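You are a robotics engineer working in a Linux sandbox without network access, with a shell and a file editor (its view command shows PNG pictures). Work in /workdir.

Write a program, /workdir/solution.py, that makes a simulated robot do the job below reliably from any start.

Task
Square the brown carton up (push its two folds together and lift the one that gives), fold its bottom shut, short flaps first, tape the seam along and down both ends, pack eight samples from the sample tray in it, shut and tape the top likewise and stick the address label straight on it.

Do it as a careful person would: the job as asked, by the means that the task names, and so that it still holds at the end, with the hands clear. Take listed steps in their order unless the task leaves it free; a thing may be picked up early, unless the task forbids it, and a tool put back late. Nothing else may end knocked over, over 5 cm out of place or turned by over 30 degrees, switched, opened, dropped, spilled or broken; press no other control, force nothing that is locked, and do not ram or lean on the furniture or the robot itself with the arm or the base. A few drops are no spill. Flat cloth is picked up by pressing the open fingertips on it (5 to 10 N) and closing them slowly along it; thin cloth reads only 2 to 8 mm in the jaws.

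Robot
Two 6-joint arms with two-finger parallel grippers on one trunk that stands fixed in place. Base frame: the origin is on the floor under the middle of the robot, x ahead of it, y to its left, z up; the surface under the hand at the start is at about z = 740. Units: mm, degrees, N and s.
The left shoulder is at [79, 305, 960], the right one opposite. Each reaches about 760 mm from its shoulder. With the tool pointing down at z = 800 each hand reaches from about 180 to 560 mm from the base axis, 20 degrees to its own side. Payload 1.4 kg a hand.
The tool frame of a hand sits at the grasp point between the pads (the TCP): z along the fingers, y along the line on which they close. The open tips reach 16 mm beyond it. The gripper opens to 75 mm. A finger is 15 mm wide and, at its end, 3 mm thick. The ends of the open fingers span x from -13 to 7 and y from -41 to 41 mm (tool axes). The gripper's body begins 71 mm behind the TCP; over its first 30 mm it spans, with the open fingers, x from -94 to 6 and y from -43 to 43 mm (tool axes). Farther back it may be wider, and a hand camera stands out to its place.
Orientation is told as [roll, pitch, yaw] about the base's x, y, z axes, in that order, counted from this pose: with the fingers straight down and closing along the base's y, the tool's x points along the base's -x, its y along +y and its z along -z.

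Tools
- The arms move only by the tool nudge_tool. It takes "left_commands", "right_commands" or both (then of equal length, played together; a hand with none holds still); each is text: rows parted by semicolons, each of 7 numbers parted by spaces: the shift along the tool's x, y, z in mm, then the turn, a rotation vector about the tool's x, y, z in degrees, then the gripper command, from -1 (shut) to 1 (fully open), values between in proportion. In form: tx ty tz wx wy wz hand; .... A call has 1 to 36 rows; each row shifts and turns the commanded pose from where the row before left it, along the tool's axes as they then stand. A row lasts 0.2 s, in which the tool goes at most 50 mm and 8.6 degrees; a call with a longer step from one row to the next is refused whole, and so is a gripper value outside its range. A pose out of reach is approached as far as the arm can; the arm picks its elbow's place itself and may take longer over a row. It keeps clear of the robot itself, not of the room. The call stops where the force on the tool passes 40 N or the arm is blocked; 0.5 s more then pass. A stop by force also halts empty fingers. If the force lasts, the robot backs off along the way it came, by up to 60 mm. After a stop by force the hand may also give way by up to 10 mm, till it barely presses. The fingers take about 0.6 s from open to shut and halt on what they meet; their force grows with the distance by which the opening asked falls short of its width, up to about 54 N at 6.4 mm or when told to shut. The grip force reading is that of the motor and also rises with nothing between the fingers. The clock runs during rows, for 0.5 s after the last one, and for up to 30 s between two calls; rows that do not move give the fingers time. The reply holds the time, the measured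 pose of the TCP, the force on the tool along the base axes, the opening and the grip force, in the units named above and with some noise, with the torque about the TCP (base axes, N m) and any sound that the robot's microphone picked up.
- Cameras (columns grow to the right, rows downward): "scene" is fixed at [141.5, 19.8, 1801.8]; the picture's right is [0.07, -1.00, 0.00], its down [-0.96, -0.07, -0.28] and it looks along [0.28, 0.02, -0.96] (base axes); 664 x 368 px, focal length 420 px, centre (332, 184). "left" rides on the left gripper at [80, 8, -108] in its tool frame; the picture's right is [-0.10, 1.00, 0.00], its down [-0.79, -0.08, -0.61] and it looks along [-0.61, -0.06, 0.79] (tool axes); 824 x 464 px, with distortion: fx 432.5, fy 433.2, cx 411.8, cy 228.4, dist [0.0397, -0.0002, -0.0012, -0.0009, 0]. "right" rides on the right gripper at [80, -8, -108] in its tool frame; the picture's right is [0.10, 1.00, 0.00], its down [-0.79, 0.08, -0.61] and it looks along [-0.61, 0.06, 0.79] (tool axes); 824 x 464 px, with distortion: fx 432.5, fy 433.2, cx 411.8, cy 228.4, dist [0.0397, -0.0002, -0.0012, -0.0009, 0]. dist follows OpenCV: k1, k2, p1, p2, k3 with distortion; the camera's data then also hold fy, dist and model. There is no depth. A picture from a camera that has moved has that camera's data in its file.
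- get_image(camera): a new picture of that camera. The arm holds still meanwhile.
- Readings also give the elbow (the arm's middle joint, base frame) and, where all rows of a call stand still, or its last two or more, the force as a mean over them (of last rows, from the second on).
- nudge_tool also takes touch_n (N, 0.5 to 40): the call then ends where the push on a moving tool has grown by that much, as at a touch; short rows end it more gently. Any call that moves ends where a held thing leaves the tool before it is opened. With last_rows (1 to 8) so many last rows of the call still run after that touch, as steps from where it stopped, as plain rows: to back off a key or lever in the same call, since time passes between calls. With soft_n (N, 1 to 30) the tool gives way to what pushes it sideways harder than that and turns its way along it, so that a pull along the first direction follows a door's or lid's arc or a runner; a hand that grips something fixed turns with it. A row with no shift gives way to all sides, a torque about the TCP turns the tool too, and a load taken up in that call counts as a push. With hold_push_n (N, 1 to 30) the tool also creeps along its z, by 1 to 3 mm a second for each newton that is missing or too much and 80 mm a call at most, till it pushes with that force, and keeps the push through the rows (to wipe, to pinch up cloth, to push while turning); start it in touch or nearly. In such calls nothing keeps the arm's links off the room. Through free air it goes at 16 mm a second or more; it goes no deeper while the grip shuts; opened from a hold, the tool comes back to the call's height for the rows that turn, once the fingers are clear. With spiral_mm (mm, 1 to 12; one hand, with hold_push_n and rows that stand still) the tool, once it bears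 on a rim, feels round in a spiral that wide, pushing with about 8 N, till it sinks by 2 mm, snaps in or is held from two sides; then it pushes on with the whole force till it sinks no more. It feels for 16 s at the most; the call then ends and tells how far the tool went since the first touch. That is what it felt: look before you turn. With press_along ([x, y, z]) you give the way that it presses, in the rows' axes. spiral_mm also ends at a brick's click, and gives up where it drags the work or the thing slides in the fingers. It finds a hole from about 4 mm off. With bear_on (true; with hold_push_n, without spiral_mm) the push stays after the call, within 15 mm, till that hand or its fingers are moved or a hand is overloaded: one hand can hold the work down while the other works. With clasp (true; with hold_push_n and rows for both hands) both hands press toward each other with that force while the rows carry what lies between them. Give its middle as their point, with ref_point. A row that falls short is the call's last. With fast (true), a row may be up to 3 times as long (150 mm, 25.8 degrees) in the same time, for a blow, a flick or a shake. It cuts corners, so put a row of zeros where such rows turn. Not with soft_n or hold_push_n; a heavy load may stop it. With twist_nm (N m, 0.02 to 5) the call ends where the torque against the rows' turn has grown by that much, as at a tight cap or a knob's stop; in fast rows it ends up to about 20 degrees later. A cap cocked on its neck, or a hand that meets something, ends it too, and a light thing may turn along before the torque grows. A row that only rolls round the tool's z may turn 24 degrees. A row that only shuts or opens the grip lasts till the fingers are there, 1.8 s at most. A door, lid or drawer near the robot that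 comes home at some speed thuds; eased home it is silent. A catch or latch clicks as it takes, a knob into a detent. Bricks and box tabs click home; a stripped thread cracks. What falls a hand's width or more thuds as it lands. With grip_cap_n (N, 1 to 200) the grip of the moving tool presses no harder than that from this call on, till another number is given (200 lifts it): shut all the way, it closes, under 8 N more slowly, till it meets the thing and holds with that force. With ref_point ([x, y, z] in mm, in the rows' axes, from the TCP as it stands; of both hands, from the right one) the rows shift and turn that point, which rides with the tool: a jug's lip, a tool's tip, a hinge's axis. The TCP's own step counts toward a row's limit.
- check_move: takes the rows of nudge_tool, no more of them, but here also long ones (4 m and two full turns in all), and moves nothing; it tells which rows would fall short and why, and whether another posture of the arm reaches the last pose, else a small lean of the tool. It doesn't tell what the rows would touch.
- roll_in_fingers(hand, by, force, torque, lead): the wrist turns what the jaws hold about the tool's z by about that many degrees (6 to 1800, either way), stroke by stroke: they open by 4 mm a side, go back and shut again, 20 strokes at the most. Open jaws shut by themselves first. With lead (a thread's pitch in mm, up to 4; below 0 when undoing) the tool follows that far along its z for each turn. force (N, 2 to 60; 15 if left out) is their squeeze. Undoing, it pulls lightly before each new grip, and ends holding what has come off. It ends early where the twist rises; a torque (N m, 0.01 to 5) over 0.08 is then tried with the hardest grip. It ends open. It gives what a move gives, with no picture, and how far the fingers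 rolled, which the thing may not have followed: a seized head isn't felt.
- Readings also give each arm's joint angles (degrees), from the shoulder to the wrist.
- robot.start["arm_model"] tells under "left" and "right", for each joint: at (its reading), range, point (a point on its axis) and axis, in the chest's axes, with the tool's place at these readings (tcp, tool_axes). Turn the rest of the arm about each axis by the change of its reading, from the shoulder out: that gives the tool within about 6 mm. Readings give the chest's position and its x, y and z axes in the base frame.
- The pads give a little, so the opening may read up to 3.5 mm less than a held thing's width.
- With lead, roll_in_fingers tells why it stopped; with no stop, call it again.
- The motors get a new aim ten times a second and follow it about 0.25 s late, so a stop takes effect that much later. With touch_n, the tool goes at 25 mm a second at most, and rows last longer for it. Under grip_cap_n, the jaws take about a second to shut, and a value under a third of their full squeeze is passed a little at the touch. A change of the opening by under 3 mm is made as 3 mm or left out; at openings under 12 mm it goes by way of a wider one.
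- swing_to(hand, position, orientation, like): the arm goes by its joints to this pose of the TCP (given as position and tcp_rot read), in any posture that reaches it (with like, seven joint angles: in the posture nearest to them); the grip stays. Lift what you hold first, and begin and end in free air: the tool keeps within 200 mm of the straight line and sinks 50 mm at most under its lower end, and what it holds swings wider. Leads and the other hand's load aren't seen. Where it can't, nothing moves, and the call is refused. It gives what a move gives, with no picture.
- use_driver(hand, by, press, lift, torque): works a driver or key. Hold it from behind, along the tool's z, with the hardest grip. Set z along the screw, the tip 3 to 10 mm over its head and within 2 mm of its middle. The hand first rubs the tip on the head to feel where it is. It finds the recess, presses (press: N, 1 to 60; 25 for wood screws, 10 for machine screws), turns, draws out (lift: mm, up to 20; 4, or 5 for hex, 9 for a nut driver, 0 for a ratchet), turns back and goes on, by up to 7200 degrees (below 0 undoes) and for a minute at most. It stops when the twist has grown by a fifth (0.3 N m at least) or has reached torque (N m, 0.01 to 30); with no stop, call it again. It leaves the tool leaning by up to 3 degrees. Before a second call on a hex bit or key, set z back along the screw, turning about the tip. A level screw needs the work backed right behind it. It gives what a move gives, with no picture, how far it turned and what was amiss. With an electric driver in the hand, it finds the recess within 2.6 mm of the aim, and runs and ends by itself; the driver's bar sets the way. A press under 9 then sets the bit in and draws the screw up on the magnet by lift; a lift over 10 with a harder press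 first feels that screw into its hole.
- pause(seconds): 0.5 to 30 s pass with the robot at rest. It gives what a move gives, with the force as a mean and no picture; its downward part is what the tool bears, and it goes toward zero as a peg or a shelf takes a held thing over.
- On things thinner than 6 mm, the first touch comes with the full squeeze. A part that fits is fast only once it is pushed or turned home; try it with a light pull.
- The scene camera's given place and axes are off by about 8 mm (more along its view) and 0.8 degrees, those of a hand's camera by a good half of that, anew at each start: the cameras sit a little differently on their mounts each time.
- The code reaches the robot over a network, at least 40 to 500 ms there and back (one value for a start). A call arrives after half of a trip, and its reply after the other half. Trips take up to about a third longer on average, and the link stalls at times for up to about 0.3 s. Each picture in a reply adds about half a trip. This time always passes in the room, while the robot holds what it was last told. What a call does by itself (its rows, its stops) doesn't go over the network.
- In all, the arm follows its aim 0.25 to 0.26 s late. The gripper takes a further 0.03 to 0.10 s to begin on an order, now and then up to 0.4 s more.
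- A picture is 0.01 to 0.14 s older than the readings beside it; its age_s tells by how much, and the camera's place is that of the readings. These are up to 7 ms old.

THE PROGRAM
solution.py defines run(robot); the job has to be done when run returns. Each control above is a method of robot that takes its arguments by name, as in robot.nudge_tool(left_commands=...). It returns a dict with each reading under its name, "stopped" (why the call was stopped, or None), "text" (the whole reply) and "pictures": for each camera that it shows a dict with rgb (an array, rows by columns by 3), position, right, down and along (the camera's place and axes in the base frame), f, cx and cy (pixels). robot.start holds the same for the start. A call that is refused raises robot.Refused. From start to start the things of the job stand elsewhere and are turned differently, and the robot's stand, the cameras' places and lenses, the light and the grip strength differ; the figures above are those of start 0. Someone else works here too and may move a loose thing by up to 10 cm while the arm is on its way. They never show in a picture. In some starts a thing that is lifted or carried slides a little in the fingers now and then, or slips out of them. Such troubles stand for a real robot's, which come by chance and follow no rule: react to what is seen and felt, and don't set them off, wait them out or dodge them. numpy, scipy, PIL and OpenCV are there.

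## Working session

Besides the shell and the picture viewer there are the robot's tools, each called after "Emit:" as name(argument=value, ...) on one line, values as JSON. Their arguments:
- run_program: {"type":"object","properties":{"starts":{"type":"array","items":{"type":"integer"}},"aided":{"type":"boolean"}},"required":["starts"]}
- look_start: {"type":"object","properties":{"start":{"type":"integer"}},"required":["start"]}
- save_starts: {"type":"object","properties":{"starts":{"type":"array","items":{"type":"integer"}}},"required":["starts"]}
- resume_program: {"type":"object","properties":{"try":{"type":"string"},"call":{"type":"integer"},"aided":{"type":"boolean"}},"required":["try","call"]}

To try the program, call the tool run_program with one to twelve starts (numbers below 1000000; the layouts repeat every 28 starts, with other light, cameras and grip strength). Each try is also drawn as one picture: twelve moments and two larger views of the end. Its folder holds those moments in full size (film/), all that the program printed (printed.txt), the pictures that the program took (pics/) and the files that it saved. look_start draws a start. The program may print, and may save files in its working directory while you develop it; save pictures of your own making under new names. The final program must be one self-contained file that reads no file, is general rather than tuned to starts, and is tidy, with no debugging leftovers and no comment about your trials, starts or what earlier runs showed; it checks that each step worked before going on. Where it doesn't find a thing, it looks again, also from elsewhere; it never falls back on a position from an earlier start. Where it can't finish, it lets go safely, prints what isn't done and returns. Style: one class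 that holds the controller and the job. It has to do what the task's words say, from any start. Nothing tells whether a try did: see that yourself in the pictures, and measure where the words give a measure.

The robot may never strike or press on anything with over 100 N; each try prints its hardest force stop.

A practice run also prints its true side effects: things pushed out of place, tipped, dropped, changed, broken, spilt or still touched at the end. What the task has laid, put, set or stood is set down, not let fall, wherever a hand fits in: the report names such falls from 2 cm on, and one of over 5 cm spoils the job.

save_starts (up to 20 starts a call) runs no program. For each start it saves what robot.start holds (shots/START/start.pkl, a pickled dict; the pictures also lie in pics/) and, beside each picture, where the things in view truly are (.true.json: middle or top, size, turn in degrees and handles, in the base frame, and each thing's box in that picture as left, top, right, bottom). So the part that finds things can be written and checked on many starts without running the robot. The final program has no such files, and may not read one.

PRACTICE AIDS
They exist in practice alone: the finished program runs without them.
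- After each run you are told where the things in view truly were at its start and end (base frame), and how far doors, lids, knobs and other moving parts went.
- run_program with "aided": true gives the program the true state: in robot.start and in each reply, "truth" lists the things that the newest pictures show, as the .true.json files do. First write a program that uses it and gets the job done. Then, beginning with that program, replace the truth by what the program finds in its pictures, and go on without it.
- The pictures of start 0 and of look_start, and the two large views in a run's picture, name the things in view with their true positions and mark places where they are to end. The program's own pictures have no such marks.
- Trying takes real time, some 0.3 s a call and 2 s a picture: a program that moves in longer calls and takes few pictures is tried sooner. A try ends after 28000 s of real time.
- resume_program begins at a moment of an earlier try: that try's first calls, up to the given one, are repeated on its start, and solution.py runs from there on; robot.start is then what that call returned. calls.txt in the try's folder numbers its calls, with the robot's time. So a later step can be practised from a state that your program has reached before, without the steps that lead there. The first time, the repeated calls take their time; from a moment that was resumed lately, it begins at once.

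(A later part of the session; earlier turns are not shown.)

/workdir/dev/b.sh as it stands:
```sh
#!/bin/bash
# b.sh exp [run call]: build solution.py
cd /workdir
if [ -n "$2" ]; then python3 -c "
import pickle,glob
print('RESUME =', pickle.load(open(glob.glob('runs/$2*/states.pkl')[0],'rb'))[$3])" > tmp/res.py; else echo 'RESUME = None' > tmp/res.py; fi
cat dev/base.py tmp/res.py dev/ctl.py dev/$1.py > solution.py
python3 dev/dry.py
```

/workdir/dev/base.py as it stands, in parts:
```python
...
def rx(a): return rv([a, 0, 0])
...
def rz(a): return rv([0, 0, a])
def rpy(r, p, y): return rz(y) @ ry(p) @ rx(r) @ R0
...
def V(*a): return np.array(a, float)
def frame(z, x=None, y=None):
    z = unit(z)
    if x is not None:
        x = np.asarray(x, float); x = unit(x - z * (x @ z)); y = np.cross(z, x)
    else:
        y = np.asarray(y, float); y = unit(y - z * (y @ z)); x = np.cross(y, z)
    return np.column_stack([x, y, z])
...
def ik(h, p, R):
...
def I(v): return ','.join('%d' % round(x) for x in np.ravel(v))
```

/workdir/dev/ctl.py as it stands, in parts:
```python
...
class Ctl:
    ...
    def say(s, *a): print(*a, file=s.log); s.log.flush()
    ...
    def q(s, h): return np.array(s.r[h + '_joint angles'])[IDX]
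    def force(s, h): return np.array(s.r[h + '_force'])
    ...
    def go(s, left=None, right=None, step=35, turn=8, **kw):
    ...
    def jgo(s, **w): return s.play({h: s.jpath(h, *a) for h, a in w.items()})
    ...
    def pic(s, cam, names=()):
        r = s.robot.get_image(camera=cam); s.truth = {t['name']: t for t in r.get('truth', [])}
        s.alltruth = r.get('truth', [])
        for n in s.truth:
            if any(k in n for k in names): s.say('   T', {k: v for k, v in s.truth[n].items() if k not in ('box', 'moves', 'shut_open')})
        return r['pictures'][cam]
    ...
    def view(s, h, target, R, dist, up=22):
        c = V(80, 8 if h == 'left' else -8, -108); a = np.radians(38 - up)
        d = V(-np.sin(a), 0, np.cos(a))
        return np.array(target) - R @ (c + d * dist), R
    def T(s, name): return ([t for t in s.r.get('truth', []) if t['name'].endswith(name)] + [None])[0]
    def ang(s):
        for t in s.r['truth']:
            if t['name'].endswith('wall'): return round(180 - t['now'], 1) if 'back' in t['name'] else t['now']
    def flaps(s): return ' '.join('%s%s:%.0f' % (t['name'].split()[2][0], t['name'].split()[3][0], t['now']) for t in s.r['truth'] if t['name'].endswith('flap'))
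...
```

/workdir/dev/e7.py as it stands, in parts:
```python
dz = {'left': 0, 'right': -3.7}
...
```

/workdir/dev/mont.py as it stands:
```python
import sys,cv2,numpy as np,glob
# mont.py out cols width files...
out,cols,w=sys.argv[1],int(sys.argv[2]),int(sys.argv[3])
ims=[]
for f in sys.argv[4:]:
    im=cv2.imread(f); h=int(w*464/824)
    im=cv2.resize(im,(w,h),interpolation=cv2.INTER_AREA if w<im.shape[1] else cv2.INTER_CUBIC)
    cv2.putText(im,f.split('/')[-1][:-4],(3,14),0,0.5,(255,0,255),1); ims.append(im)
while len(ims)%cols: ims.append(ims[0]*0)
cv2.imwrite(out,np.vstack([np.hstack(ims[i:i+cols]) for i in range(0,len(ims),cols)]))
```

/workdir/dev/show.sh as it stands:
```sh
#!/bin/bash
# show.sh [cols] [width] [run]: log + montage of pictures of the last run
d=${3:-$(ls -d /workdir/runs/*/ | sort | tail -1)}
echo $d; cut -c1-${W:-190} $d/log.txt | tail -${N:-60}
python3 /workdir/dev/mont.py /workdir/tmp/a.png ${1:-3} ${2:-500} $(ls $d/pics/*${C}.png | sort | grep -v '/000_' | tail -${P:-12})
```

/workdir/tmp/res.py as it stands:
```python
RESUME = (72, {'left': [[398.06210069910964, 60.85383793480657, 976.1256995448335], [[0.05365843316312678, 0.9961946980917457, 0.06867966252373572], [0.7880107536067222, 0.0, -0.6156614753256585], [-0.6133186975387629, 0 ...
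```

Emit:
resume_program(try="049_start25", call=72, aided=true)

```text
start 25: the program ran to its end; ended at 343 s after 35 calls; force stops 0; side effects: fs carton left bottom is still touched; fs carton back bottom is still touched; fs carton right bottom is still touched; fs carton front bottom is still touched; picture: runs/050_start25/film.png
truly, at the start (base frame, mm): brown carton middle [400.0, -1.0, 742.0], turned -90.0 degrees; sample middle [501.0, 221.0, 768.0], turned 72.0 degrees; brown carton inside top [350.0, -1.0, 818.0], turned -90.0 degrees; sample middle [457.0, 327.0, 768.0], turned 68.0 degrees; sample middle [383.0, 354.0, 768.0], turned 82.0 degrees; sample middle [575.0, 195.0, 768.0], turned 58.0 degrees; sample middle [355.0, 275.0, 768.0], turned 75.0 degrees; sample middle [428.0, 248.0, 768.0], turned 61.0 degrees; sample middle [530.0, 300.0, 768.0], turned 79.0 degrees; sample middle [603.0, 274.0, 768.0], turned 65.0 degrees; address label middle [435.0, -514.0, 820.0], turned -90.0 degrees; brown carton front bottom flap middle [306.0, -1.0, 742.0], turned to 0.0 degrees (shut 90.0, open 0.0); brown carton left bottom flap middle [310.0, 34.0, 748.0], turned to 0.0 degrees (shut 90.0, open 0.0); brown carton back bottom flap middle [306.0, -151.0, 751.0], turned to 0.0 degrees (shut 90.0, open 0.0); brown carton left wall middle [400.0, 34.0, 748.0], turned to 2.0 degrees (shut 90.0, open 0.0); sample tray middle [479.0, 274.0, 746.0], turned 70.0 degrees
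truly, at the end (base frame, mm): brown carton middle [432.0, -97.0, 916.0], turned -165.0 degrees; sample middle [501.0, 221.0, 768.0], turned 72.0 degrees; brown carton inside top [455.0, -183.0, 933.0], turned -165.0 degrees; sample middle [457.0, 327.0, 768.0], turned 68.0 degrees; sample middle [383.0, 354.0, 768.0], turned 82.0 degrees; sample middle [575.0, 195.0, 768.0], turned 58.0 degrees; sample middle [355.0, 275.0, 768.0], turned 75.0 degrees; sample middle [428.0, 248.0, 768.0], turned 61.0 degrees; sample middle [530.0, 300.0, 768.0], turned 79.0 degrees; sample middle [603.0, 274.0, 768.0], turned 65.0 degrees; address label middle [435.0, -514.0, 820.0], turned -90.0 degrees; brown carton back bottom flap middle [459.0, -224.0, 929.0], turned to 82.0 degrees (shut 90.0, open 0.0); brown carton right bottom flap middle [375.0, -200.0, 919.0], turned to 116.6 degrees (shut 90.0, open 0.0); brown carton left bottom flap middle [523.0, -164.0, 933.0], turned to 93.6 degrees (shut 90.0, open 0.0); brown carton front bottom flap middle [440.0, -127.0, 1005.0], turned to -6.9 degrees (shut 90.0, open 0.0); brown carton back wall middle [462.0, -235.0, 858.0], turned to 92.6 degrees (shut 90.0, open 0.0)
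truly, parts that move: brown carton front bottom flap turns from 90 (shut) to 0 (open) degrees: 0 at the start, -18 to 3.1 on the way, -6.9 at the end; brown carton left bottom flap turns from 90 (shut) to 0 (open) degrees: 0 at the start, 0 to 136 on the way, 93.6 at the end; brown carton back bottom flap turns from 90 (shut) to 0 (open) degrees: 0 at the start, -1.5 to 89 on the way, 82 at the end; brown carton left wall turns from 90 (shut) to 0 (open) degrees: 2 at the start, 2 to 90.5 on the way, 87.4 at the end; brown carton right bottom flap turns from 90 (shut) to 0 (open) degrees: 72.8 at the start, 72.8 to 136.4 on the way, 116.6 at the end; brown carton right wall turns from 90 (shut) to 0 (open) degrees: 87.4 at the start, 87.4 to 88.5 on the way, 87.4 at the end; brown carton back wall turns from 90 (shut) to 0 (open) degrees: 92.6 at the start, 89.5 to 92.6 on the way, 92.6 at the end; brown carton front top flap turns from 90 (shut) to 0 (open) degrees: 0.7 at the start, -0.8 to 5 on the way, -0.8 at the end
```

```bash
cd /workdir; cat $(ls -d runs/*/ | sort | tail -1)/log.txt | cut -c1-120
```

```text
85 bb:2 fb:-0 lb:82 rb:82 ft:1 87.6 419,-51,922 -168.0 F -2,0,0 -2,-1,-1
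86 bb:7 fb:-0 lb:82 rb:83 ft:1 88.2 419,-49,922 -168.0 F 0,1,-1 -1,-3,2
87 bb:14 fb:-0 lb:82 rb:83 ft:2 88.9 418,-48,922 -168.0 F 1,3,-1 0,-6,3
88 bb:23 fb:-0 lb:82 rb:83 ft:2 89.7 418,-47,922 -169.0 F -2,4,0 2,-4,4
89 bb:24 fb:3 rb:84 lb:82 ft:0 89.7 417,-43,925 -169.0 F -1,8,-2 1,-9,5
90 bb:28 fb:2 rb:84 lb:83 ft:5 89.6 416,-42,923 -169.0 F -3,12,-1 -1,-14,8
91 fb:1 bb:32 rb:87 lb:83 88.5 424,-73,921 -171.0 F -1,1,0 0,-1,2
92 fb:1 bb:32 lb:83 rb:87 88.5 425,-75,921 -171.0 F 0,0,0 2,0,2
93 bb:32 fb:1 lb:83 rb:87 88.5 425,-75,921 -171.0 F 0,0,1 -1,-2,-1
94 bb:32 fb:1 rb:87 lb:83 88.5 425,-75,921 -171.0 F -1,1,0 -3,-1,-1
95 bb:27 rb:87 lb:82 fb:1 ft:-1 88.4 433,-134,932 -163.0 F 0,0,0 2,2,2
97 fb:-13 lb:107 bb:78 rb:110 90.4 446,-179,931 -162.0 F 1,-1,1 -2,2,17
98 lb:103 fb:-18 bb:80 rb:113 90.4 449,-185,931 -163.0 F -2,2,-2 -5,2,19
99 bb:87 lb:102 rb:115 fb:-16 90.0 461,-196,931 -165.0 F -2,1,-1 0,0,18
100 bb:89 lb:103 rb:120 fb:-16 88.4 467,-196,931 -165.0 F -2,3,-2 0,0,6
101 bb:86 lb:97 rb:118 fb:-8 87.4 467,-187,934 -164.0 F 0,2,0 6,-2,9
102 bb:82 lb:94 rb:116 fb:-6 87.4 458,-179,934 -164.0 F -3,3,-3 0,0,8
103 bb:82 lb:94 rb:115 fb:-6 87.4 457,-178,933 -164.0 F 0,0,0 1,-1,7
104 bb:82 rb:116 lb:94 fb:-6 87.4 457,-179,933 -165.0 F 1,0,1 2,-1,7
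105 bb:84 rb:117 lb:95 fb:-7 87.6 454,-182,932 -165.0 F 0,0,0 2,0,4
106 bb:84 rb:117 lb:95 fb:-7 87.6 454,-183,932 -165.0 F 0,-3,1 2,0,4
107 bb:82 rb:117 lb:94 fb:-7 87.4 455,-183,933 -165.0 F 2,-1,0 -3,0,4
```

```bash
cd /workdir
cat > tmp/f1.py <<'EOF'
exec(open('dev/base.py').read())
def pin(C, hd, sg, th, be, s0=-80, r=45):
    M = rz(hd); A = M @ rx(sg * th)
    return C + M @ V(s0, sg * 75, 0) + A @ V(0, sg * 1.7, r), A @ rpy(0, -be, 0)
for C in (V(420, -45, 927), V(420, -45, 855), V(460, -30, 927), V(460, -30, 855)):
    print(C)
    for sg in (-1, 1):
        for be in (30, 45, 60):
            row = []
            for hd in (12, 25, 40, 55, 70, 90):
                m = [ik('right', *pin(C, hd, sg, th, be))[1] for th in range(0, 91, 5)]
                k = next((i for i, x in enumerate(m) if x < 3), 19)
                row.append('%3d' % (5 * k - 5))
            print('  side', sg, 'beta', be, *row)
# left hand sloped side down along the seam
for C in (V(420, -45, 855),V(460, -30, 855)):
  for hd in (40, 55, 70, 90, 110):
    M = rz(hd); k = np.radians(45)
    R = M @ frame(V(-np.cos(k), 0, -np.sin(k)), x=V(0, 0, 1))
    R2 = M @ rpy(0, 0, -90); R3 = M @ rpy(0, 0, 90)
    print(hd, *[(I(q), round(m)) for q, m in (ik('left', C + M @ V(-50, 25, 0) - R @ V(0, 0, 16), R), ik('left', C + M @ V(0, 50, 16), R2), ik('left', C + M @ V(0, 20, 16), R3))])
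EOF
python3 tmp/f1.py
```

```text
[420. -45. 927.]
  side -1 beta 30  60  80  85  85  80  80
  side -1 beta 45  80  85  85  80  75  80
  side -1 beta 60  85  85  75  60  65  80
  side 1 beta 30  85  85  80  65  40  20
  side 1 beta 45  80  85  85  80  55  25
  side 1 beta 60  60  65  80  85  75  30
[420. -45. 855.]
  side -1 beta 30  65  85  85  80  75  75
  side -1 beta 45  80  85  80  70  70  70
  side -1 beta 60  85  75  50  45  60  70
  side 1 beta 30  75  85  80  70  50  30
  side 1 beta 45  70  75  85  80  65  35
  side 1 beta 60  45  45  70  85  80  40
[460. -30. 927.]
  side -1 beta 30  60  80  90  85  85  -5
  side -1 beta 45  80  90  85  85  80  85
  side -1 beta 60  90  85  80  80  80  85
  side 1 beta 30  85  90  85  60  35  15
  side 1 beta 45  85  85  90  80  55  20
  side 1 beta 60  80  80  85  90  80  30
[460. -30. 855.]
  side -1 beta 30  65  80  85  80  75  75
  side -1 beta 45  80  85  80  75  70  75
  side -1 beta 60  85  80  70  65  65  75
  side 1 beta 30  80  85  85  70  45  25
  side 1 beta 45  75  80  85  80  60  30
  side 1 beta 60  65  70  75  85  80  40
40 ('31,71,37,90,48,64', -2) ('44,57,46,78,90,-6', 10) ('43,40,76,64,90,173', -55)
55 ('31,55,68,61,45,84', 27) ('44,57,46,78,90,9', 10) ('45,40,76,64,90,-170', -52)
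70 ('32,45,88,35,46,107', 11) ('44,57,45,78,90,24', 10) ('47,41,74,65,90,-153', -35)
90 ('35,36,106,8,55,135', -17) ('44,57,44,78,90,44', 10) ('49,45,68,68,90,-131', -13)
110 ('40,32,116,-9,69,158', -40) ('44,58,43,79,90,64', 9) ('51,50,58,72,90,-109', 9)
40 ('27,83,14,104,49,59', -16) ('39,70,20,90,90,-11', -2) ('38,45,67,68,90,168', -50)
55 ('27,65,49,74,46,79', 14) ('40,70,21,90,90,5', -2) ('40,45,68,68,90,-175', -57)
70 ('28,51,76,45,46,101', 17) ('40,70,19,90,90,20', -2) ('42,46,66,69,90,-158', -40)
90 ('30,41,97,15,52,130', -12) ('40,73,14,93,90,40', -5) ('44,49,60,71,90,-136', -18)
110 ('35,36,109,-4,66,153', -35) ('40,73,14,93,90,60', -5) ('46,55,48,76,90,-114', 4)
```

```bash
cd /workdir; ls runs/045_start25/pics | tail -8; python3 dev/mont.py tmp/a.png 2 800 $(ls runs/046_start25/pics/*left.png | tail -2) $(ls runs/025_start25/pics/*left.png | tail -2)
```

```text
222_right.json
222_right.png
225_right.json
225_right.png
230_left.json
230_left.png
231_right.json
231_right.png
```

View /workdir/tmp/a.png

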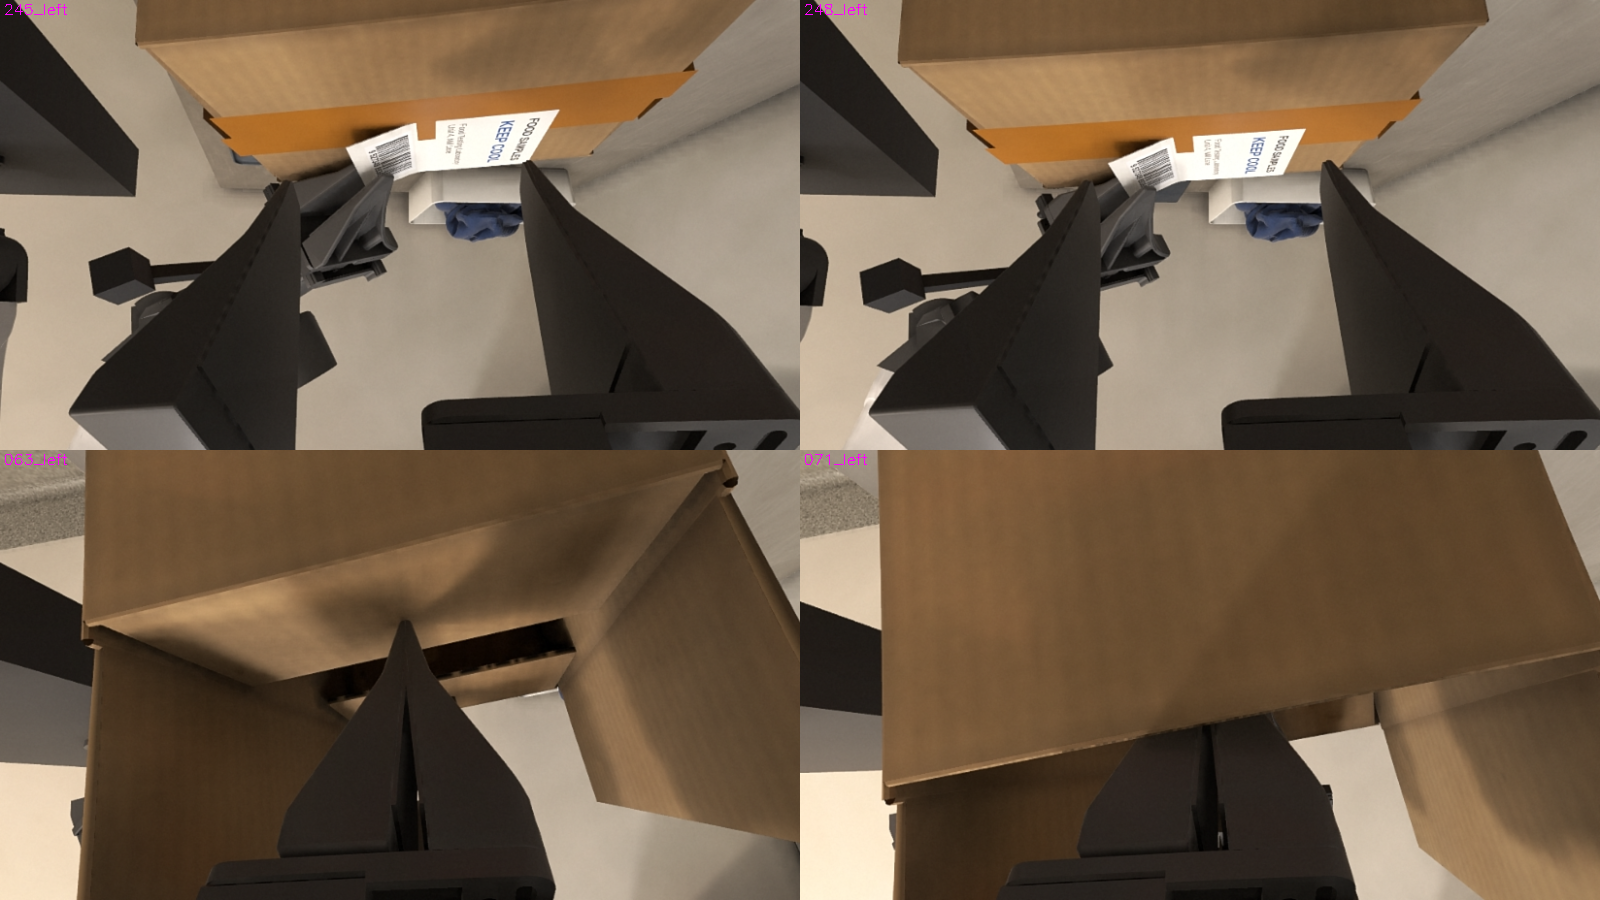

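```bash
cd /workdir; (cat dev/h.py; cat <<'EOF'
def pin(C, hd, sg, th, g=-1, back=0, down=0, be=60, s0=-82, r=36):
    M = rz(hd); A = M @ rx(sg * th); R = A @ rpy(0, -be, 0)
    return C + M @ V(s0, sg * 75, dz['right'] - down) + A @ V(0, sg * 1.7, r) - R @ V(0, 0, 16 + back), R, g
def run(robot):
    c = Ctl(robot); HS = ('left', 'right')
    def st(): t = c.T('inside'); c.say(c.robot.n, c.flaps(), c.ang(), t and I(t['top']), t and t['yaw'], 'F', I(c.force('left')), I(c.force('right')), c.r['right_grip_width'])
    c.quiet = True; c.go(**{h: [(c.cmd[h][0] + V(-20, 0, 40),)] for h in HS})
    C0, C1 = V(412, -26, 927), V(450, -35, 927)
    c.jgo(left=(V(330, 300, 1000), rpy(0, 0, 0)), right=pin(C0, 97, -1, 0, 0, 55)); c.pic('scene')
    c.go(right=pin(C0, 97, -1, 0, 0), step=12); st(); c.pic('right')
    c.go(right=pin(C0, 97, -1, 0), grip_cap_n=30); st()
    c.go(right=[pin(C0 + t * (C1 - C0), 97 - 37 * t, -1, 0, down=-2) for t in np.linspace(0, 1, 8)]); c.pic('scene'); st()
    M = rz(60); k = np.radians(45); RL = M @ frame(V(-np.cos(k), 0, -np.sin(k)), x=V(0, 0, 1))
    def H(z, s=-52, y=22): return C1 + M @ V(s, y, z) - RL @ V(0, 0, 16), RL, -1
    c.jgo(left=H(110, 0)); c.go(left=[H(50), H(-8)], step=10); st(); c.pic('right'); c.pic('scene')
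    for th in (15, 30, 48):
        c.go(right=pin(C1, 60, -1, th, down=3), turn=4); st()
    c.pic('right'); c.pic('scene')
    c.go(left=[H(15, -30, 26), H(110, 40, 26)], step=15); st()
    c.jgo(left=(*c.view('left', C1 + V(-30, -30, 20), rpy(0, -30, -60), 280, 12), 1))
    c.go(right=[pin(C1, hd, -1, 48, down=0) for hd in np.linspace(60, 25, 8)]); st()
    c.go(right=[pin(C1, 25, -1, th, down=3) for th in (56, 64, 72, 76)], turn=4); st(); c.pic('left'); c.r = c.robot.pause(seconds=20); st()
    c.go(right=[pin(C1, 25, -1, th, down=1) for th in (64, 54, 44)], turn=4); st()
    c.go(right=[pin(C1, 25, -1, 44, -0.5)] * 3 + [pin(C1, 25, -1, 44, -0.5, 55)], step=12); st()
    c.go(right=[pin(C1, 25, 1, 0, 0, 55), pin(C1, 25, 1, 0, 0)], step=12); st(); c.pic('left')
    c.go(right=pin(C1, 25, 1, 0)); st()
    for ths in ((10, 20, 30), (40, 50), (60,), (68,), (76,)):
        c.go(right=[pin(C1, 25, 1, th, down=3) for th in ths], turn=4); st()
    c.pic('left'); c.r = c.robot.pause(seconds=20); st()
    c.go(right=[pin(C1, 25, 1, th, down=1) for th in (64, 54, 44)], turn=4); st()
    C2 = V(422, -45, 927)
    c.go(right=[pin(C1 + t * (C2 - C1), 25 - 13 * t, 1, 44, down=-1) for t in np.linspace(0, 1, 5)]); st()
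    c.go(right=[pin(C2, 12, 1, 44, -0.5)] * 3 + [pin(C2, 12, 1, 44, -0.5, 35)], step=12); st(); c.pic('left')
EOF
) > dev/e7.py; cp dev/e7.py dev/e19.py; dev/b.sh e7 026 59
```

```text
DRY FAIL RuntimeError('UNREACH right 5/9 [ 483.2 -154.7 1007.8] [ -0.1 -53.8  96.8] [  5.   41.4  49.2  91.7  36.3 -92.9] -3.7') [199]
```

```bash
cd /workdir; cat > tmp/f1.py <<'EOF'
exec(open('dev/base.py').read()); dz={'right':0}
def pin(C, hd, sg, th, g=-1, back=0, down=0, be=60, s0=-82, r=36):
    M = rz(hd); A = M @ rx(sg * th); R = A @ rpy(0, -be, 0)
    return C + M @ V(s0, sg * 75, dz['right'] - down) + A @ V(0, sg * 1.7, r) - R @ V(0, 0, 16 + back), R
for C in (V(412,-26,927),V(440,-40,927),V(440,-40,855)):
  for hd in (97,90,85,80,70):
    print(C,hd,*[I(ik('right',*pin(C,hd,-1,th,back=b,be=be))[0][3:]) for be in (60,50) for th in (0,6) for b in (0,40)],sep='  ')
EOF
python3 tmp/f1.py
```

```text
[412. -26. 927.]  97  78,30,-87  94,30,-96  66,30,-87  81,30,-96  80,40,-83  94,40,-89  67,41,-83  79,40,-89
[412. -26. 927.]  90  60,31,-75  73,30,-84  50,32,-75  63,30,-84  66,41,-74  77,40,-80  55,42,-73  66,41,-79
[412. -26. 927.]  85  49,32,-67  61,31,-76  40,33,-67  52,32,-76  57,42,-67  67,41,-73  47,44,-67  57,43,-73
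[412. -26. 927.]  80  39,34,-59  51,32,-67  31,36,-59  42,33,-67  49,44,-60  59,43,-66  41,46,-60  50,44,-66
[412. -26. 927.]  70  22,40,-44  33,36,-51  16,42,-46  26,39,-52  36,49,-48  45,47,-53  29,52,-48  38,50,-53
[440. -40. 927.]  97  93,30,-91  110,30,-100  77,30,-91  93,30,-100  97,40,-87  106,40,-92  76,40,-87  90,40,-92
[440. -40. 927.]  90  69,30,-80  83,30,-88  58,31,-79  71,30,-88  74,41,-77  87,40,-83  62,42,-77  73,41,-83
[440. -40. 927.]  85  56,31,-71  69,30,-80  46,33,-71  59,31,-79  64,42,-70  75,41,-76  53,43,-70  63,42,-76
[440. -40. 927.]  80  45,33,-63  57,31,-71  36,35,-63  48,33,-71  55,43,-64  65,42,-69  45,45,-64  55,43,-69
[440. -40. 927.]  70  26,38,-48  37,35,-55  20,41,-49  30,38,-55  40,47,-51  49,45,-56  33,50,-51  41,48,-56
[440. -40. 855.]  97  73,30,-91  88,30,-100  61,30,-91  75,30,-100  73,40,-87  85,40,-92  60,40,-87  70,40,-92
[440. -40. 855.]  90  54,30,-80  67,30,-88  43,31,-79  56,30,-88  58,41,-77  68,40,-83  47,42,-77  56,41,-83
[440. -40. 855.]  85  42,31,-71  54,30,-80  32,33,-71  44,31,-79  48,42,-70  58,41,-76  38,43,-70  47,42,-76
[440. -40. 855.]  80  30,33,-63  42,31,-71  21,35,-63  32,33,-71  40,43,-64  49,42,-69  30,45,-64  39,43,-69
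[440. -40. 855.]  70  11,38,-48  21,35,-55  4,41,-49  13,38,-55  25,47,-51  33,45,-56  17,50,-51  25,48,-56
```

```bash
cd /workdir; python3 - <<'EOF'
s=open('dev/e19.py').read()
s=s.replace("R = A @ rpy(0, -be, 0)\n","R = rz(min(0, 90 - hd)) @ A @ rpy(0, -be, 0)\n")
open('dev/e19.py','w').write(s)
EOF
dev/b.sh e19 026 59
```

```text
DRY FAIL RuntimeError('UNREACH left 3/12 [ 386.2  195.3 1020.5] [-12.2   8.8  18.3] [ 7.5 27.  64.6 90.9 75.2 26.4] -2.9') [205]
```

```bash
cd /workdir; cat > tmp/f1.py <<'EOF'
exec(open('dev/base.py').read())
for C1 in (V(450,-35,927),V(450,-35,855),V(420,-35,927),V(420,-35,855)):
  for hd in (60,66,72):
    M = rz(hd); k = np.radians(45); RL = M @ frame(V(-np.cos(k), 0, -np.sin(k)), x=V(0, 0, 1))
    print(C1,hd,*['%s(%d)'%(I(q[2:]),m) for z,s in ((110,0),(80,40),(50,0),(50,-52),(25,-52),(-8,-52)) for q,m in [ik('left',C1 + M @ V(s, 22, z) - RL @ V(0, 0, 16), RL)]],sep='  ')
EOF
python3 tmp/f1.py
```

```text
[450. -35. 927.]  60  14,111,46,79(-23)  14,112,46,73(-24)  26,99,46,79(-10)  41,86,45,88(1)  48,80,45,88(8)  55,72,45,88(15)
[450. -35. 927.]  66  14,107,45,88(-18)  31,99,45,81(-11)  50,82,45,88(6)  54,74,45,97(14)  60,68,45,97(19)  65,61,45,97(21)
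[450. -35. 927.]  72  47,85,45,97(3)  54,83,45,90(5)  64,70,45,97(18)  65,63,46,106(12)  69,58,46,106(12)  74,51,46,106(12)
[450. -35. 855.]  60  33,94,46,79(-6)  30,96,46,73(-8)  50,79,46,79(8)  57,70,45,88(18)  60,65,45,88(22)  63,60,45,88(28)
[450. -35. 855.]  66  53,79,45,88(9)  54,79,45,81(8)  64,67,45,88(21)  67,59,45,97(21)  70,54,45,97(21)  73,49,45,97(21)
[450. -35. 855.]  72  66,67,45,97(21)  69,67,45,90(21)  75,55,45,97(21)  76,49,46,106(12)  78,44,46,106(12)  81,39,46,106(12)
[420. -35. 927.]  60  28,104,45,81(-16)  33,103,46,74(-14)  53,85,45,81(2)  59,76,45,90(11)  64,71,45,90(17)  70,64,45,90(23)
[420. -35. 927.]  66  50,88,45,90(0)  55,87,45,83(0)  66,74,45,90(14)  69,66,45,99(18)  73,61,45,99(18)  78,54,45,99(18)
[420. -35. 927.]  72  63,77,45,99(11)  69,76,45,91(12)  77,63,45,99(19)  77,56,46,108(9)  81,51,46,108(9)  85,45,46,108(9)
[420. -35. 855.]  60  56,82,45,81(5)  55,83,46,74(4)  66,70,45,81(17)  71,61,45,90(26)  74,57,45,90(27)  76,51,45,90(27)
[420. -35. 855.]  66  68,71,45,90(17)  70,71,45,83(16)  77,59,45,90(28)  80,51,45,99(18)  82,47,45,99(18)  84,41,45,99(18)
[420. -35. 855.]  72  79,60,45,99(19)  82,61,45,91(26)  87,49,45,99(19)  87,42,46,108(9)  89,37,46,108(9)  91,32,46,108(9)
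```

```bash
cd /workdir; python3 - <<'EOF'
s=open('dev/e19.py').read()
s=s.replace("V(450, -35, 927)","V(440, -35, 927)").replace("97 - 37 * t","97 - 27 * t").replace("rz(60)","rz(70)").replace("pin(C1, 60,","pin(C1, 70,").replace("linspace(60, 25","linspace(70, 25").replace("H(110, 0)","H(100, 0)").replace("H(110, 40, 26)","H(100, 20, 26)")
open('dev/e19.py','w').write(s)
EOF
dev/b.sh e19 026 59
```

```text
dry ok
```

Emit:
resume_program(try="026_start25", call=59, aided=true)

```text
start 25: the program ran to its end; ended at 233 s after 39 calls; force stops 0; side effects: none; picture: runs/051_start25/film.png
truly, at the start (base frame, mm): brown carton middle [400.0, -1.0, 742.0], turned -90.0 degrees; sample middle [501.0, 221.0, 768.0], turned 72.0 degrees; brown carton inside top [350.0, -1.0, 818.0], turned -90.0 degrees; sample middle [457.0, 327.0, 768.0], turned 68.0 degrees; sample middle [383.0, 354.0, 768.0], turned 82.0 degrees; sample middle [575.0, 195.0, 768.0], turned 58.0 degrees; sample middle [355.0, 275.0, 768.0], turned 75.0 degrees; sample middle [428.0, 248.0, 768.0], turned 61.0 degrees; sample middle [530.0, 300.0, 768.0], turned 79.0 degrees; sample middle [603.0, 274.0, 768.0], turned 65.0 degrees; address label middle [435.0, -514.0, 820.0], turned -90.0 degrees; brown carton front bottom flap middle [306.0, -1.0, 742.0], turned to 0.0 degrees (shut 90.0, open 0.0); brown carton left bottom flap middle [310.0, 34.0, 748.0], turned to 0.0 degrees (shut 90.0, open 0.0); brown carton back bottom flap middle [306.0, -151.0, 751.0], turned to 0.0 degrees (shut 90.0, open 0.0); brown carton left wall middle [400.0, 34.0, 748.0], turned to 2.0 degrees (shut 90.0, open 0.0); sample tray middle [479.0, 274.0, 746.0], turned 70.0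 degrees
truly, at the end (base frame, mm): brown carton middle [413.0, 35.0, 871.0], turned -162.0 degrees; sample middle [501.0, 221.0, 768.0], turned 72.0 degrees; brown carton inside top [437.0, -38.0, 921.0], turned -162.0 degrees; sample middle [457.0, 327.0, 768.0], turned 68.0 degrees; sample middle [383.0, 354.0, 768.0], turned 82.0 degrees; sample middle [575.0, 195.0, 768.0], turned 58.0 degrees; sample middle [355.0, 275.0, 768.0], turned 75.0 degrees; sample middle [428.0, 248.0, 768.0], turned 61.0 degrees; sample middle [530.0, 300.0, 768.0], turned 79.0 degrees; sample middle [603.0, 274.0, 768.0], turned 65.0 degrees; address label middle [435.0, -514.0, 820.0], turned -90.0 degrees; brown carton right bottom flap middle [367.0, -60.0, 926.0], turned to 86.4 degrees (shut 90.0, open 0.0); brown carton right wall middle [331.0, -72.0, 871.0], turned to 90.3 degrees (shut 90.0, open 0.0); brown carton front bottom flap middle [421.0, 12.0, 956.0], turned to 40.1 degrees (shut 90.0, open 0.0); brown carton back bottom flap middle [455.0, -91.0, 959.0], turned to 32.9 degrees (shut 90.0, open 0.0); brown carton right top flap middle [331.0, -72.0, 782.0], turned to 0.0 degrees (shut 90.0, open 0.0)
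truly, parts that move: brown carton front bottom flap turns from 90 (shut) to 0 (open) degrees: 0 at the start, -9.8 to 70.5 on the way, 40.1 at the end; brown carton left bottom flap turns from 90 (shut) to 0 (open) degrees: 0 at the start, 0 to 110.9 on the way, 85.5 at the end; brown carton back bottom flap turns from 90 (shut) to 0 (open) degrees: 0 at the start, -1.5 to 70.3 on the way, 32.9 at the end; brown carton left wall turns from 90 (shut) to 0 (open) degrees: 2 at the start, 2 to 87.4 on the way, 87.4 at the end; brown carton right bottom flap turns from 90 (shut) to 0 (open) degrees: 72.8 at the start, 72.5 to 95.3 on the way, 86.4 at the end; brown carton right wall turns from 90 (shut) to 0 (open) degrees: 87.4 at the start, 87.2 to 91.8 on the way, 90.3 at the end; brown carton back wall turns from 90 (shut) to 0 (open) degrees: 92.6 at the start, 88.2 to 92.8 on the way, 89.6 at the end; brown carton front top flap turns from 90 (shut) to 0 (open) degrees: 0.7 at the start, 0.7 to 0.7 on the way, 0.7 at the end
```

```bash
cd /workdir; W=150 dev/show.sh 3 600
```

```text
/workdir/runs/051_start25/
63 rb:73 bb:-2 fb:-2 87.4 412,-26,921 -82.0 F 0,-1,-1 3,0,0 37.9
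65 rb:73 bb:-0 fb:-1 87.2 424,-14,921 -90.0 F 0,1,-1 0,1,0 2.9
67 rb:72 bb:-0 fb:-1 87.2 439,-31,921 -109.0 F 0,0,0 0,0,0 2.9
69 rb:95 fb:-1 bb:-0 lb:111 87.4 439,-31,921 -109.0 F 0,1,4 1,0,-1 2.9
72 rb:95 fb:-1 bb:13 lb:111 87.5 439,-32,921 -109.0 F 1,1,4 2,0,4 3.0
73 rb:95 fb:-1 bb:28 lb:111 87.8 439,-32,921 -109.0 F 0,0,2 -1,-1,1 3.0
74 rb:95 fb:-1 bb:46 lb:111 88.1 439,-32,921 -109.0 F -1,0,3 1,-1,3 3.0
77 rb:88 bb:46 fb:-1 lb:85 88.1 439,-32,921 -109.0 F -4,1,-2 1,0,3 3.0
79 rb:88 bb:47 fb:-1 88.1 440,-28,922 -154.0 F 0,0,0 -1,-2,1 3.0
80 rb:89 bb:70 fb:-10 87.9 442,-23,925 -154.0 F 0,0,0 -4,-1,12 3.6
82 rb:89 bb:70 fb:-10 88.1 442,-24,925 -155.0 F 0,0,0 -3,-3,11 3.4
83 rb:89 bb:44 fb:-1 87.4 445,-31,921 -156.0 F 0,0,0 1,0,0 2.9
84 rb:88 fb:-1 bb:40 87.4 445,-31,921 -156.0 F 1,0,-1 1,1,0 18.9
85 rb:88 fb:-1 bb:40 lb:83 87.4 445,-31,921 -156.0 F 4,3,0 -4,-3,0 37.8
87 rb:88 fb:-1 bb:40 lb:83 87.4 447,-30,921 -154.0 F 3,4,3 -5,-4,0 2.7
88 rb:86 fb:26 bb:33 lb:84 89.6 456,-39,923 -156.0 F 0,0,0 -1,2,4 3.1
89 rb:86 fb:47 bb:33 89.3 457,-39,923 -156.0 F 0,0,-1 0,0,4 3.1
90 rb:86 fb:47 bb:33 89.2 472,-49,930 -159.0 F -1,0,0 -1,-2,11 4.6
91 rb:88 fb:60 bb:33 91.3 463,-22,935 -148.0 F 1,0,0 0,0,3 3.3
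92 rb:89 fb:69 bb:33 91.7 461,-22,934 -148.0 F 0,0,0 0,1,3 3.1
94 rb:89 fb:70 bb:33 91.8 460,-23,932 -148.0 F 1,0,0 0,2,3 3.0
95 rb:87 fb:44 bb:33 90.5 457,-25,925 -149.0 F 0,1,0 1,0,-2 2.9
96 rb:87 fb:43 bb:33 90.4 440,-38,925 -162.0 F -1,0,0 2,0,0 2.9
97 rb:86 fb:40 bb:33 lb:86 90.3 437,-38,921 -162.0 F 0,0,0 2,2,0 18.9
```

View /workdir/tmp/a.png

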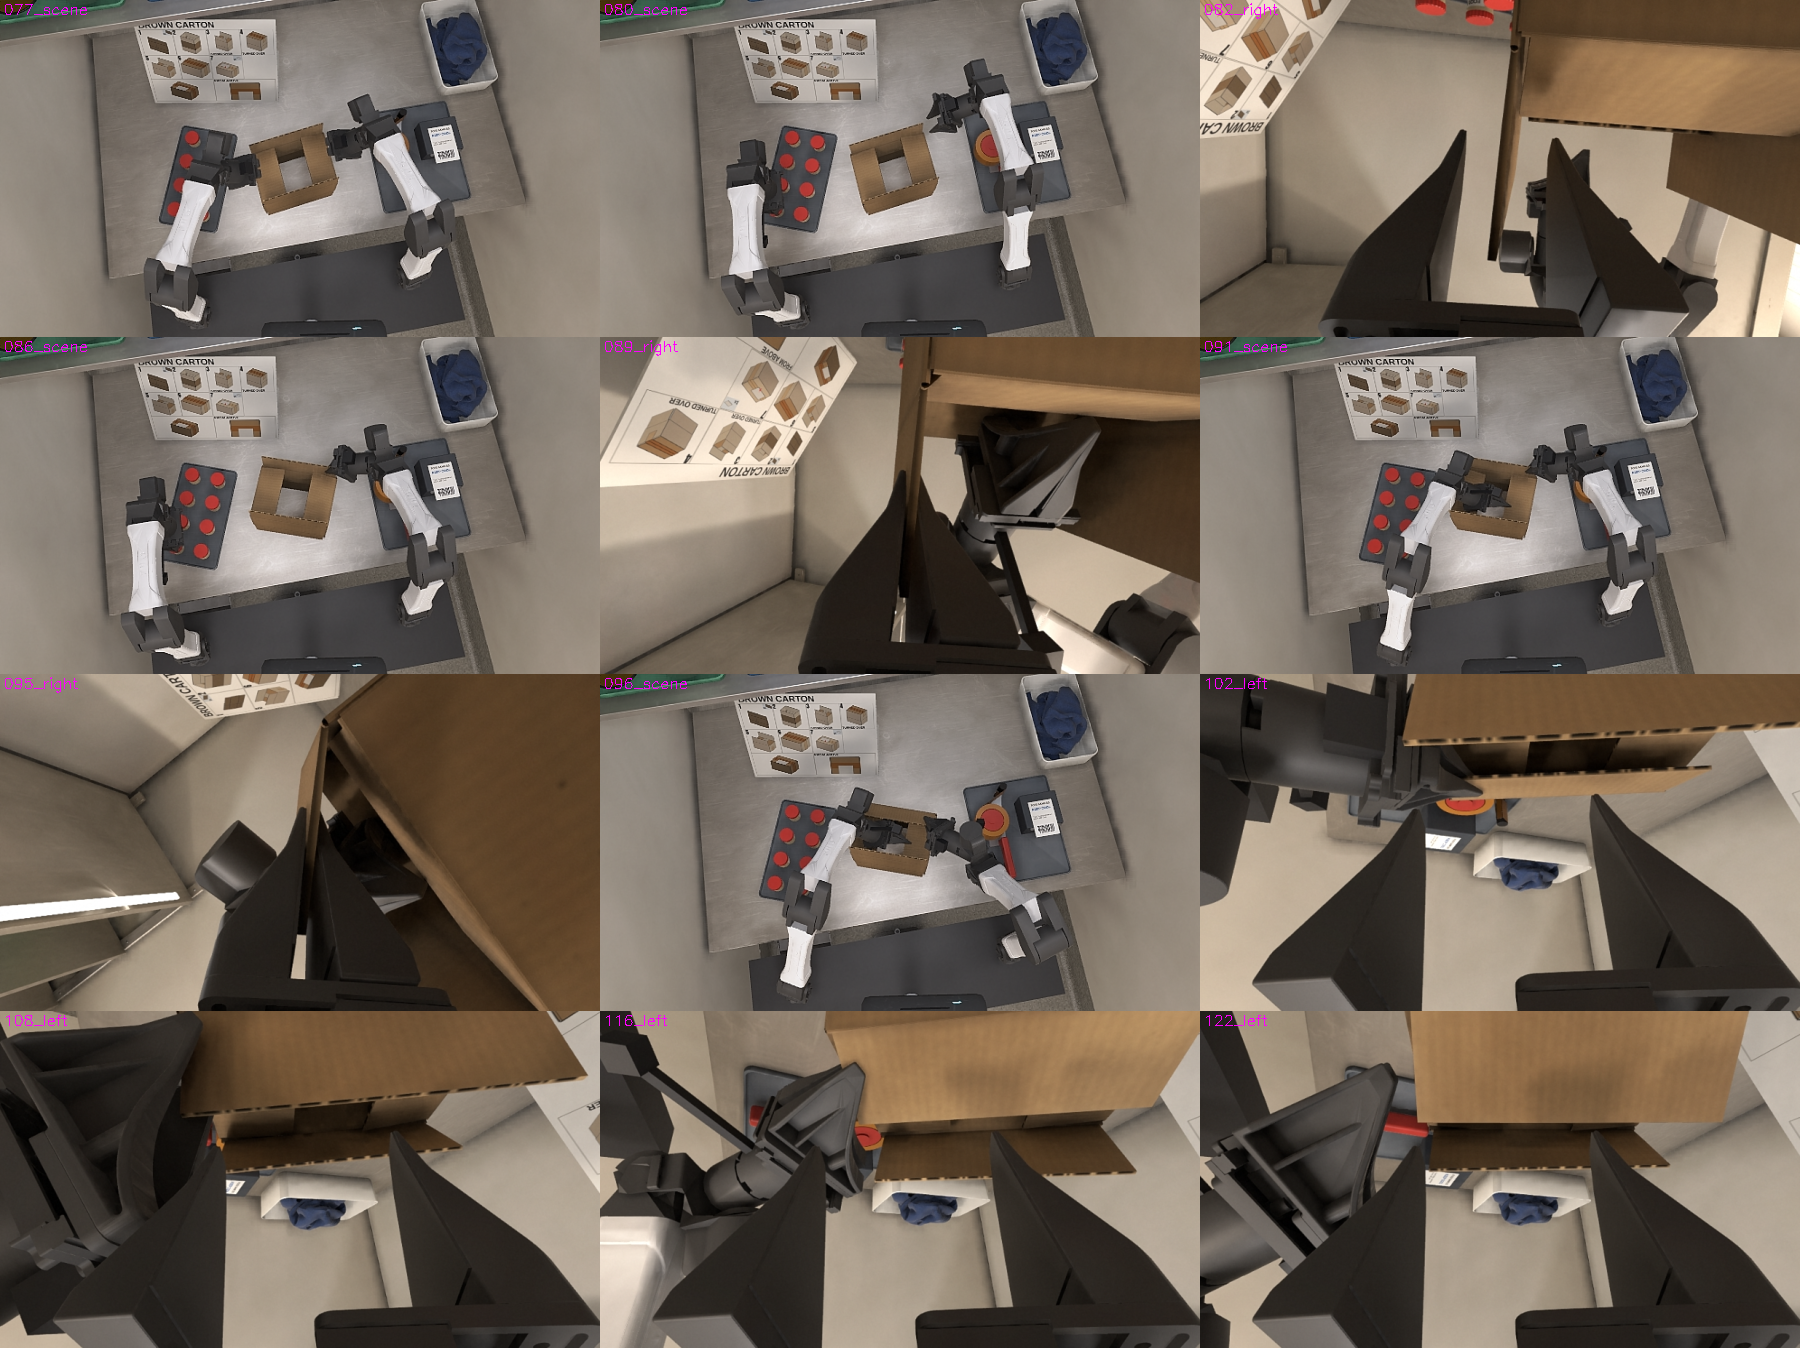

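```bash
cd /workdir
cat > tmp/f1.py <<'EOF'
exec(open('dev/base.py').read()); dz={'right':0}
def pin(C, hd, sg, th, g=-1, back=0, down=0, be=60, s0=-86, r=33):
    M = rz(hd); A = M @ rx(sg * th); R = A @ rpy(0, -be, 0)
    return C + M @ V(s0, sg * 75, dz['right'] - down) + A @ V(0, sg * 1.7, r) - R @ V(0, 0, 16 + back), R
for C in (V(425, -45, 927), V(425, -45, 855), V(460, -30, 927), V(460, -30, 855), V(490,-10,855)):
    print(C)
    for sg, be in ((-1,60),(-1,70),(1,45),(1,60),(1,70)):
            row = []
            for hd in (12, 25, 40, 55, 70, 85):
                m = [ik('right', *pin(C, hd, sg, th, be=be, back=b))[1] for th,b in ((0,35),(0,0),(20,0),(42,35),(42,0),(60,0),(75,0))]
                row.append(''.join('#' if x>4 else '+' if x>0 else '.' for x in m))
            print('  side %2d'%sg, 'beta', be, *row)
EOF
python3 tmp/f1.py
```

```text
[425. -45. 927.]
  side -1 beta 60 ####### ####### #####+. #####+. ######. #######
  side -1 beta 70 ####### ###+#++ ###.+.. ###+#.. ######+ #######
  side  1 beta 45 ######+ ####### ####### ####### #####.. ###....
  side  1 beta 60 #####+. #####+. ####### ####### ######+ ###.+..
  side  1 beta 70 ###+#.. ###.+.. ###.+.. ####### ######+ ###.#..
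[425. -45. 855.]
  side -1 beta 60 ####### +###### ###.+.. ###.+.. #####+. ######.
  side -1 beta 70 ..+#### .....+. +#..... ###.... ######. ######.
  side  1 beta 45 #####+. ####### ####### ####### ######. ###.+..
  side  1 beta 60 ###.+.. ###.+.. ###+##. +###### ####### ###+#..
  side  1 beta 70 ###.+.. ##+.... ....... ..++##+ ++####+ #####..
[460. -30. 927.]
  side -1 beta 60 ####### ####### ####### ######+ ####### #######
  side -1 beta 70 ####### ####### ###+#++ ######+ ####### #######
  side  1 beta 45 ####### ####### ####### ####### #####.. ###....
  side  1 beta 60 ######+ ####### ####### ####### ####### ###....
  side  1 beta 70 ######+ ###+#++ ####### ####### ####### ###.#..
[460. -30. 855.]
  side -1 beta 60 ####### ####### ###+##. ######. ######. #######
  side -1 beta 70 .+##### .##+##. ###.+.. ###+#.. ######. #######
  side  1 beta 45 ######+ ####### ####### ####### ######. ###....
  side  1 beta 60 ######. ###+##. ####### ####### ####### ###.#..
  side  1 beta 70 ###+#.. ###.+.. .##.##. .+##### ####### #####..
[490. -10. 855.]
  side -1 beta 60 ####### ####### ######+ ######. ######. #######
  side -1 beta 70 ####### ######. ###+##. ######. ######. #######
  side  1 beta 45 ####### ####### ####### ####### #####+. ###....
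  side  1 beta 60 ######. ######. ####### ####### ####### ###.#..
  side  1 beta 70 ######. ######. ######. ####### ####### #####..
```

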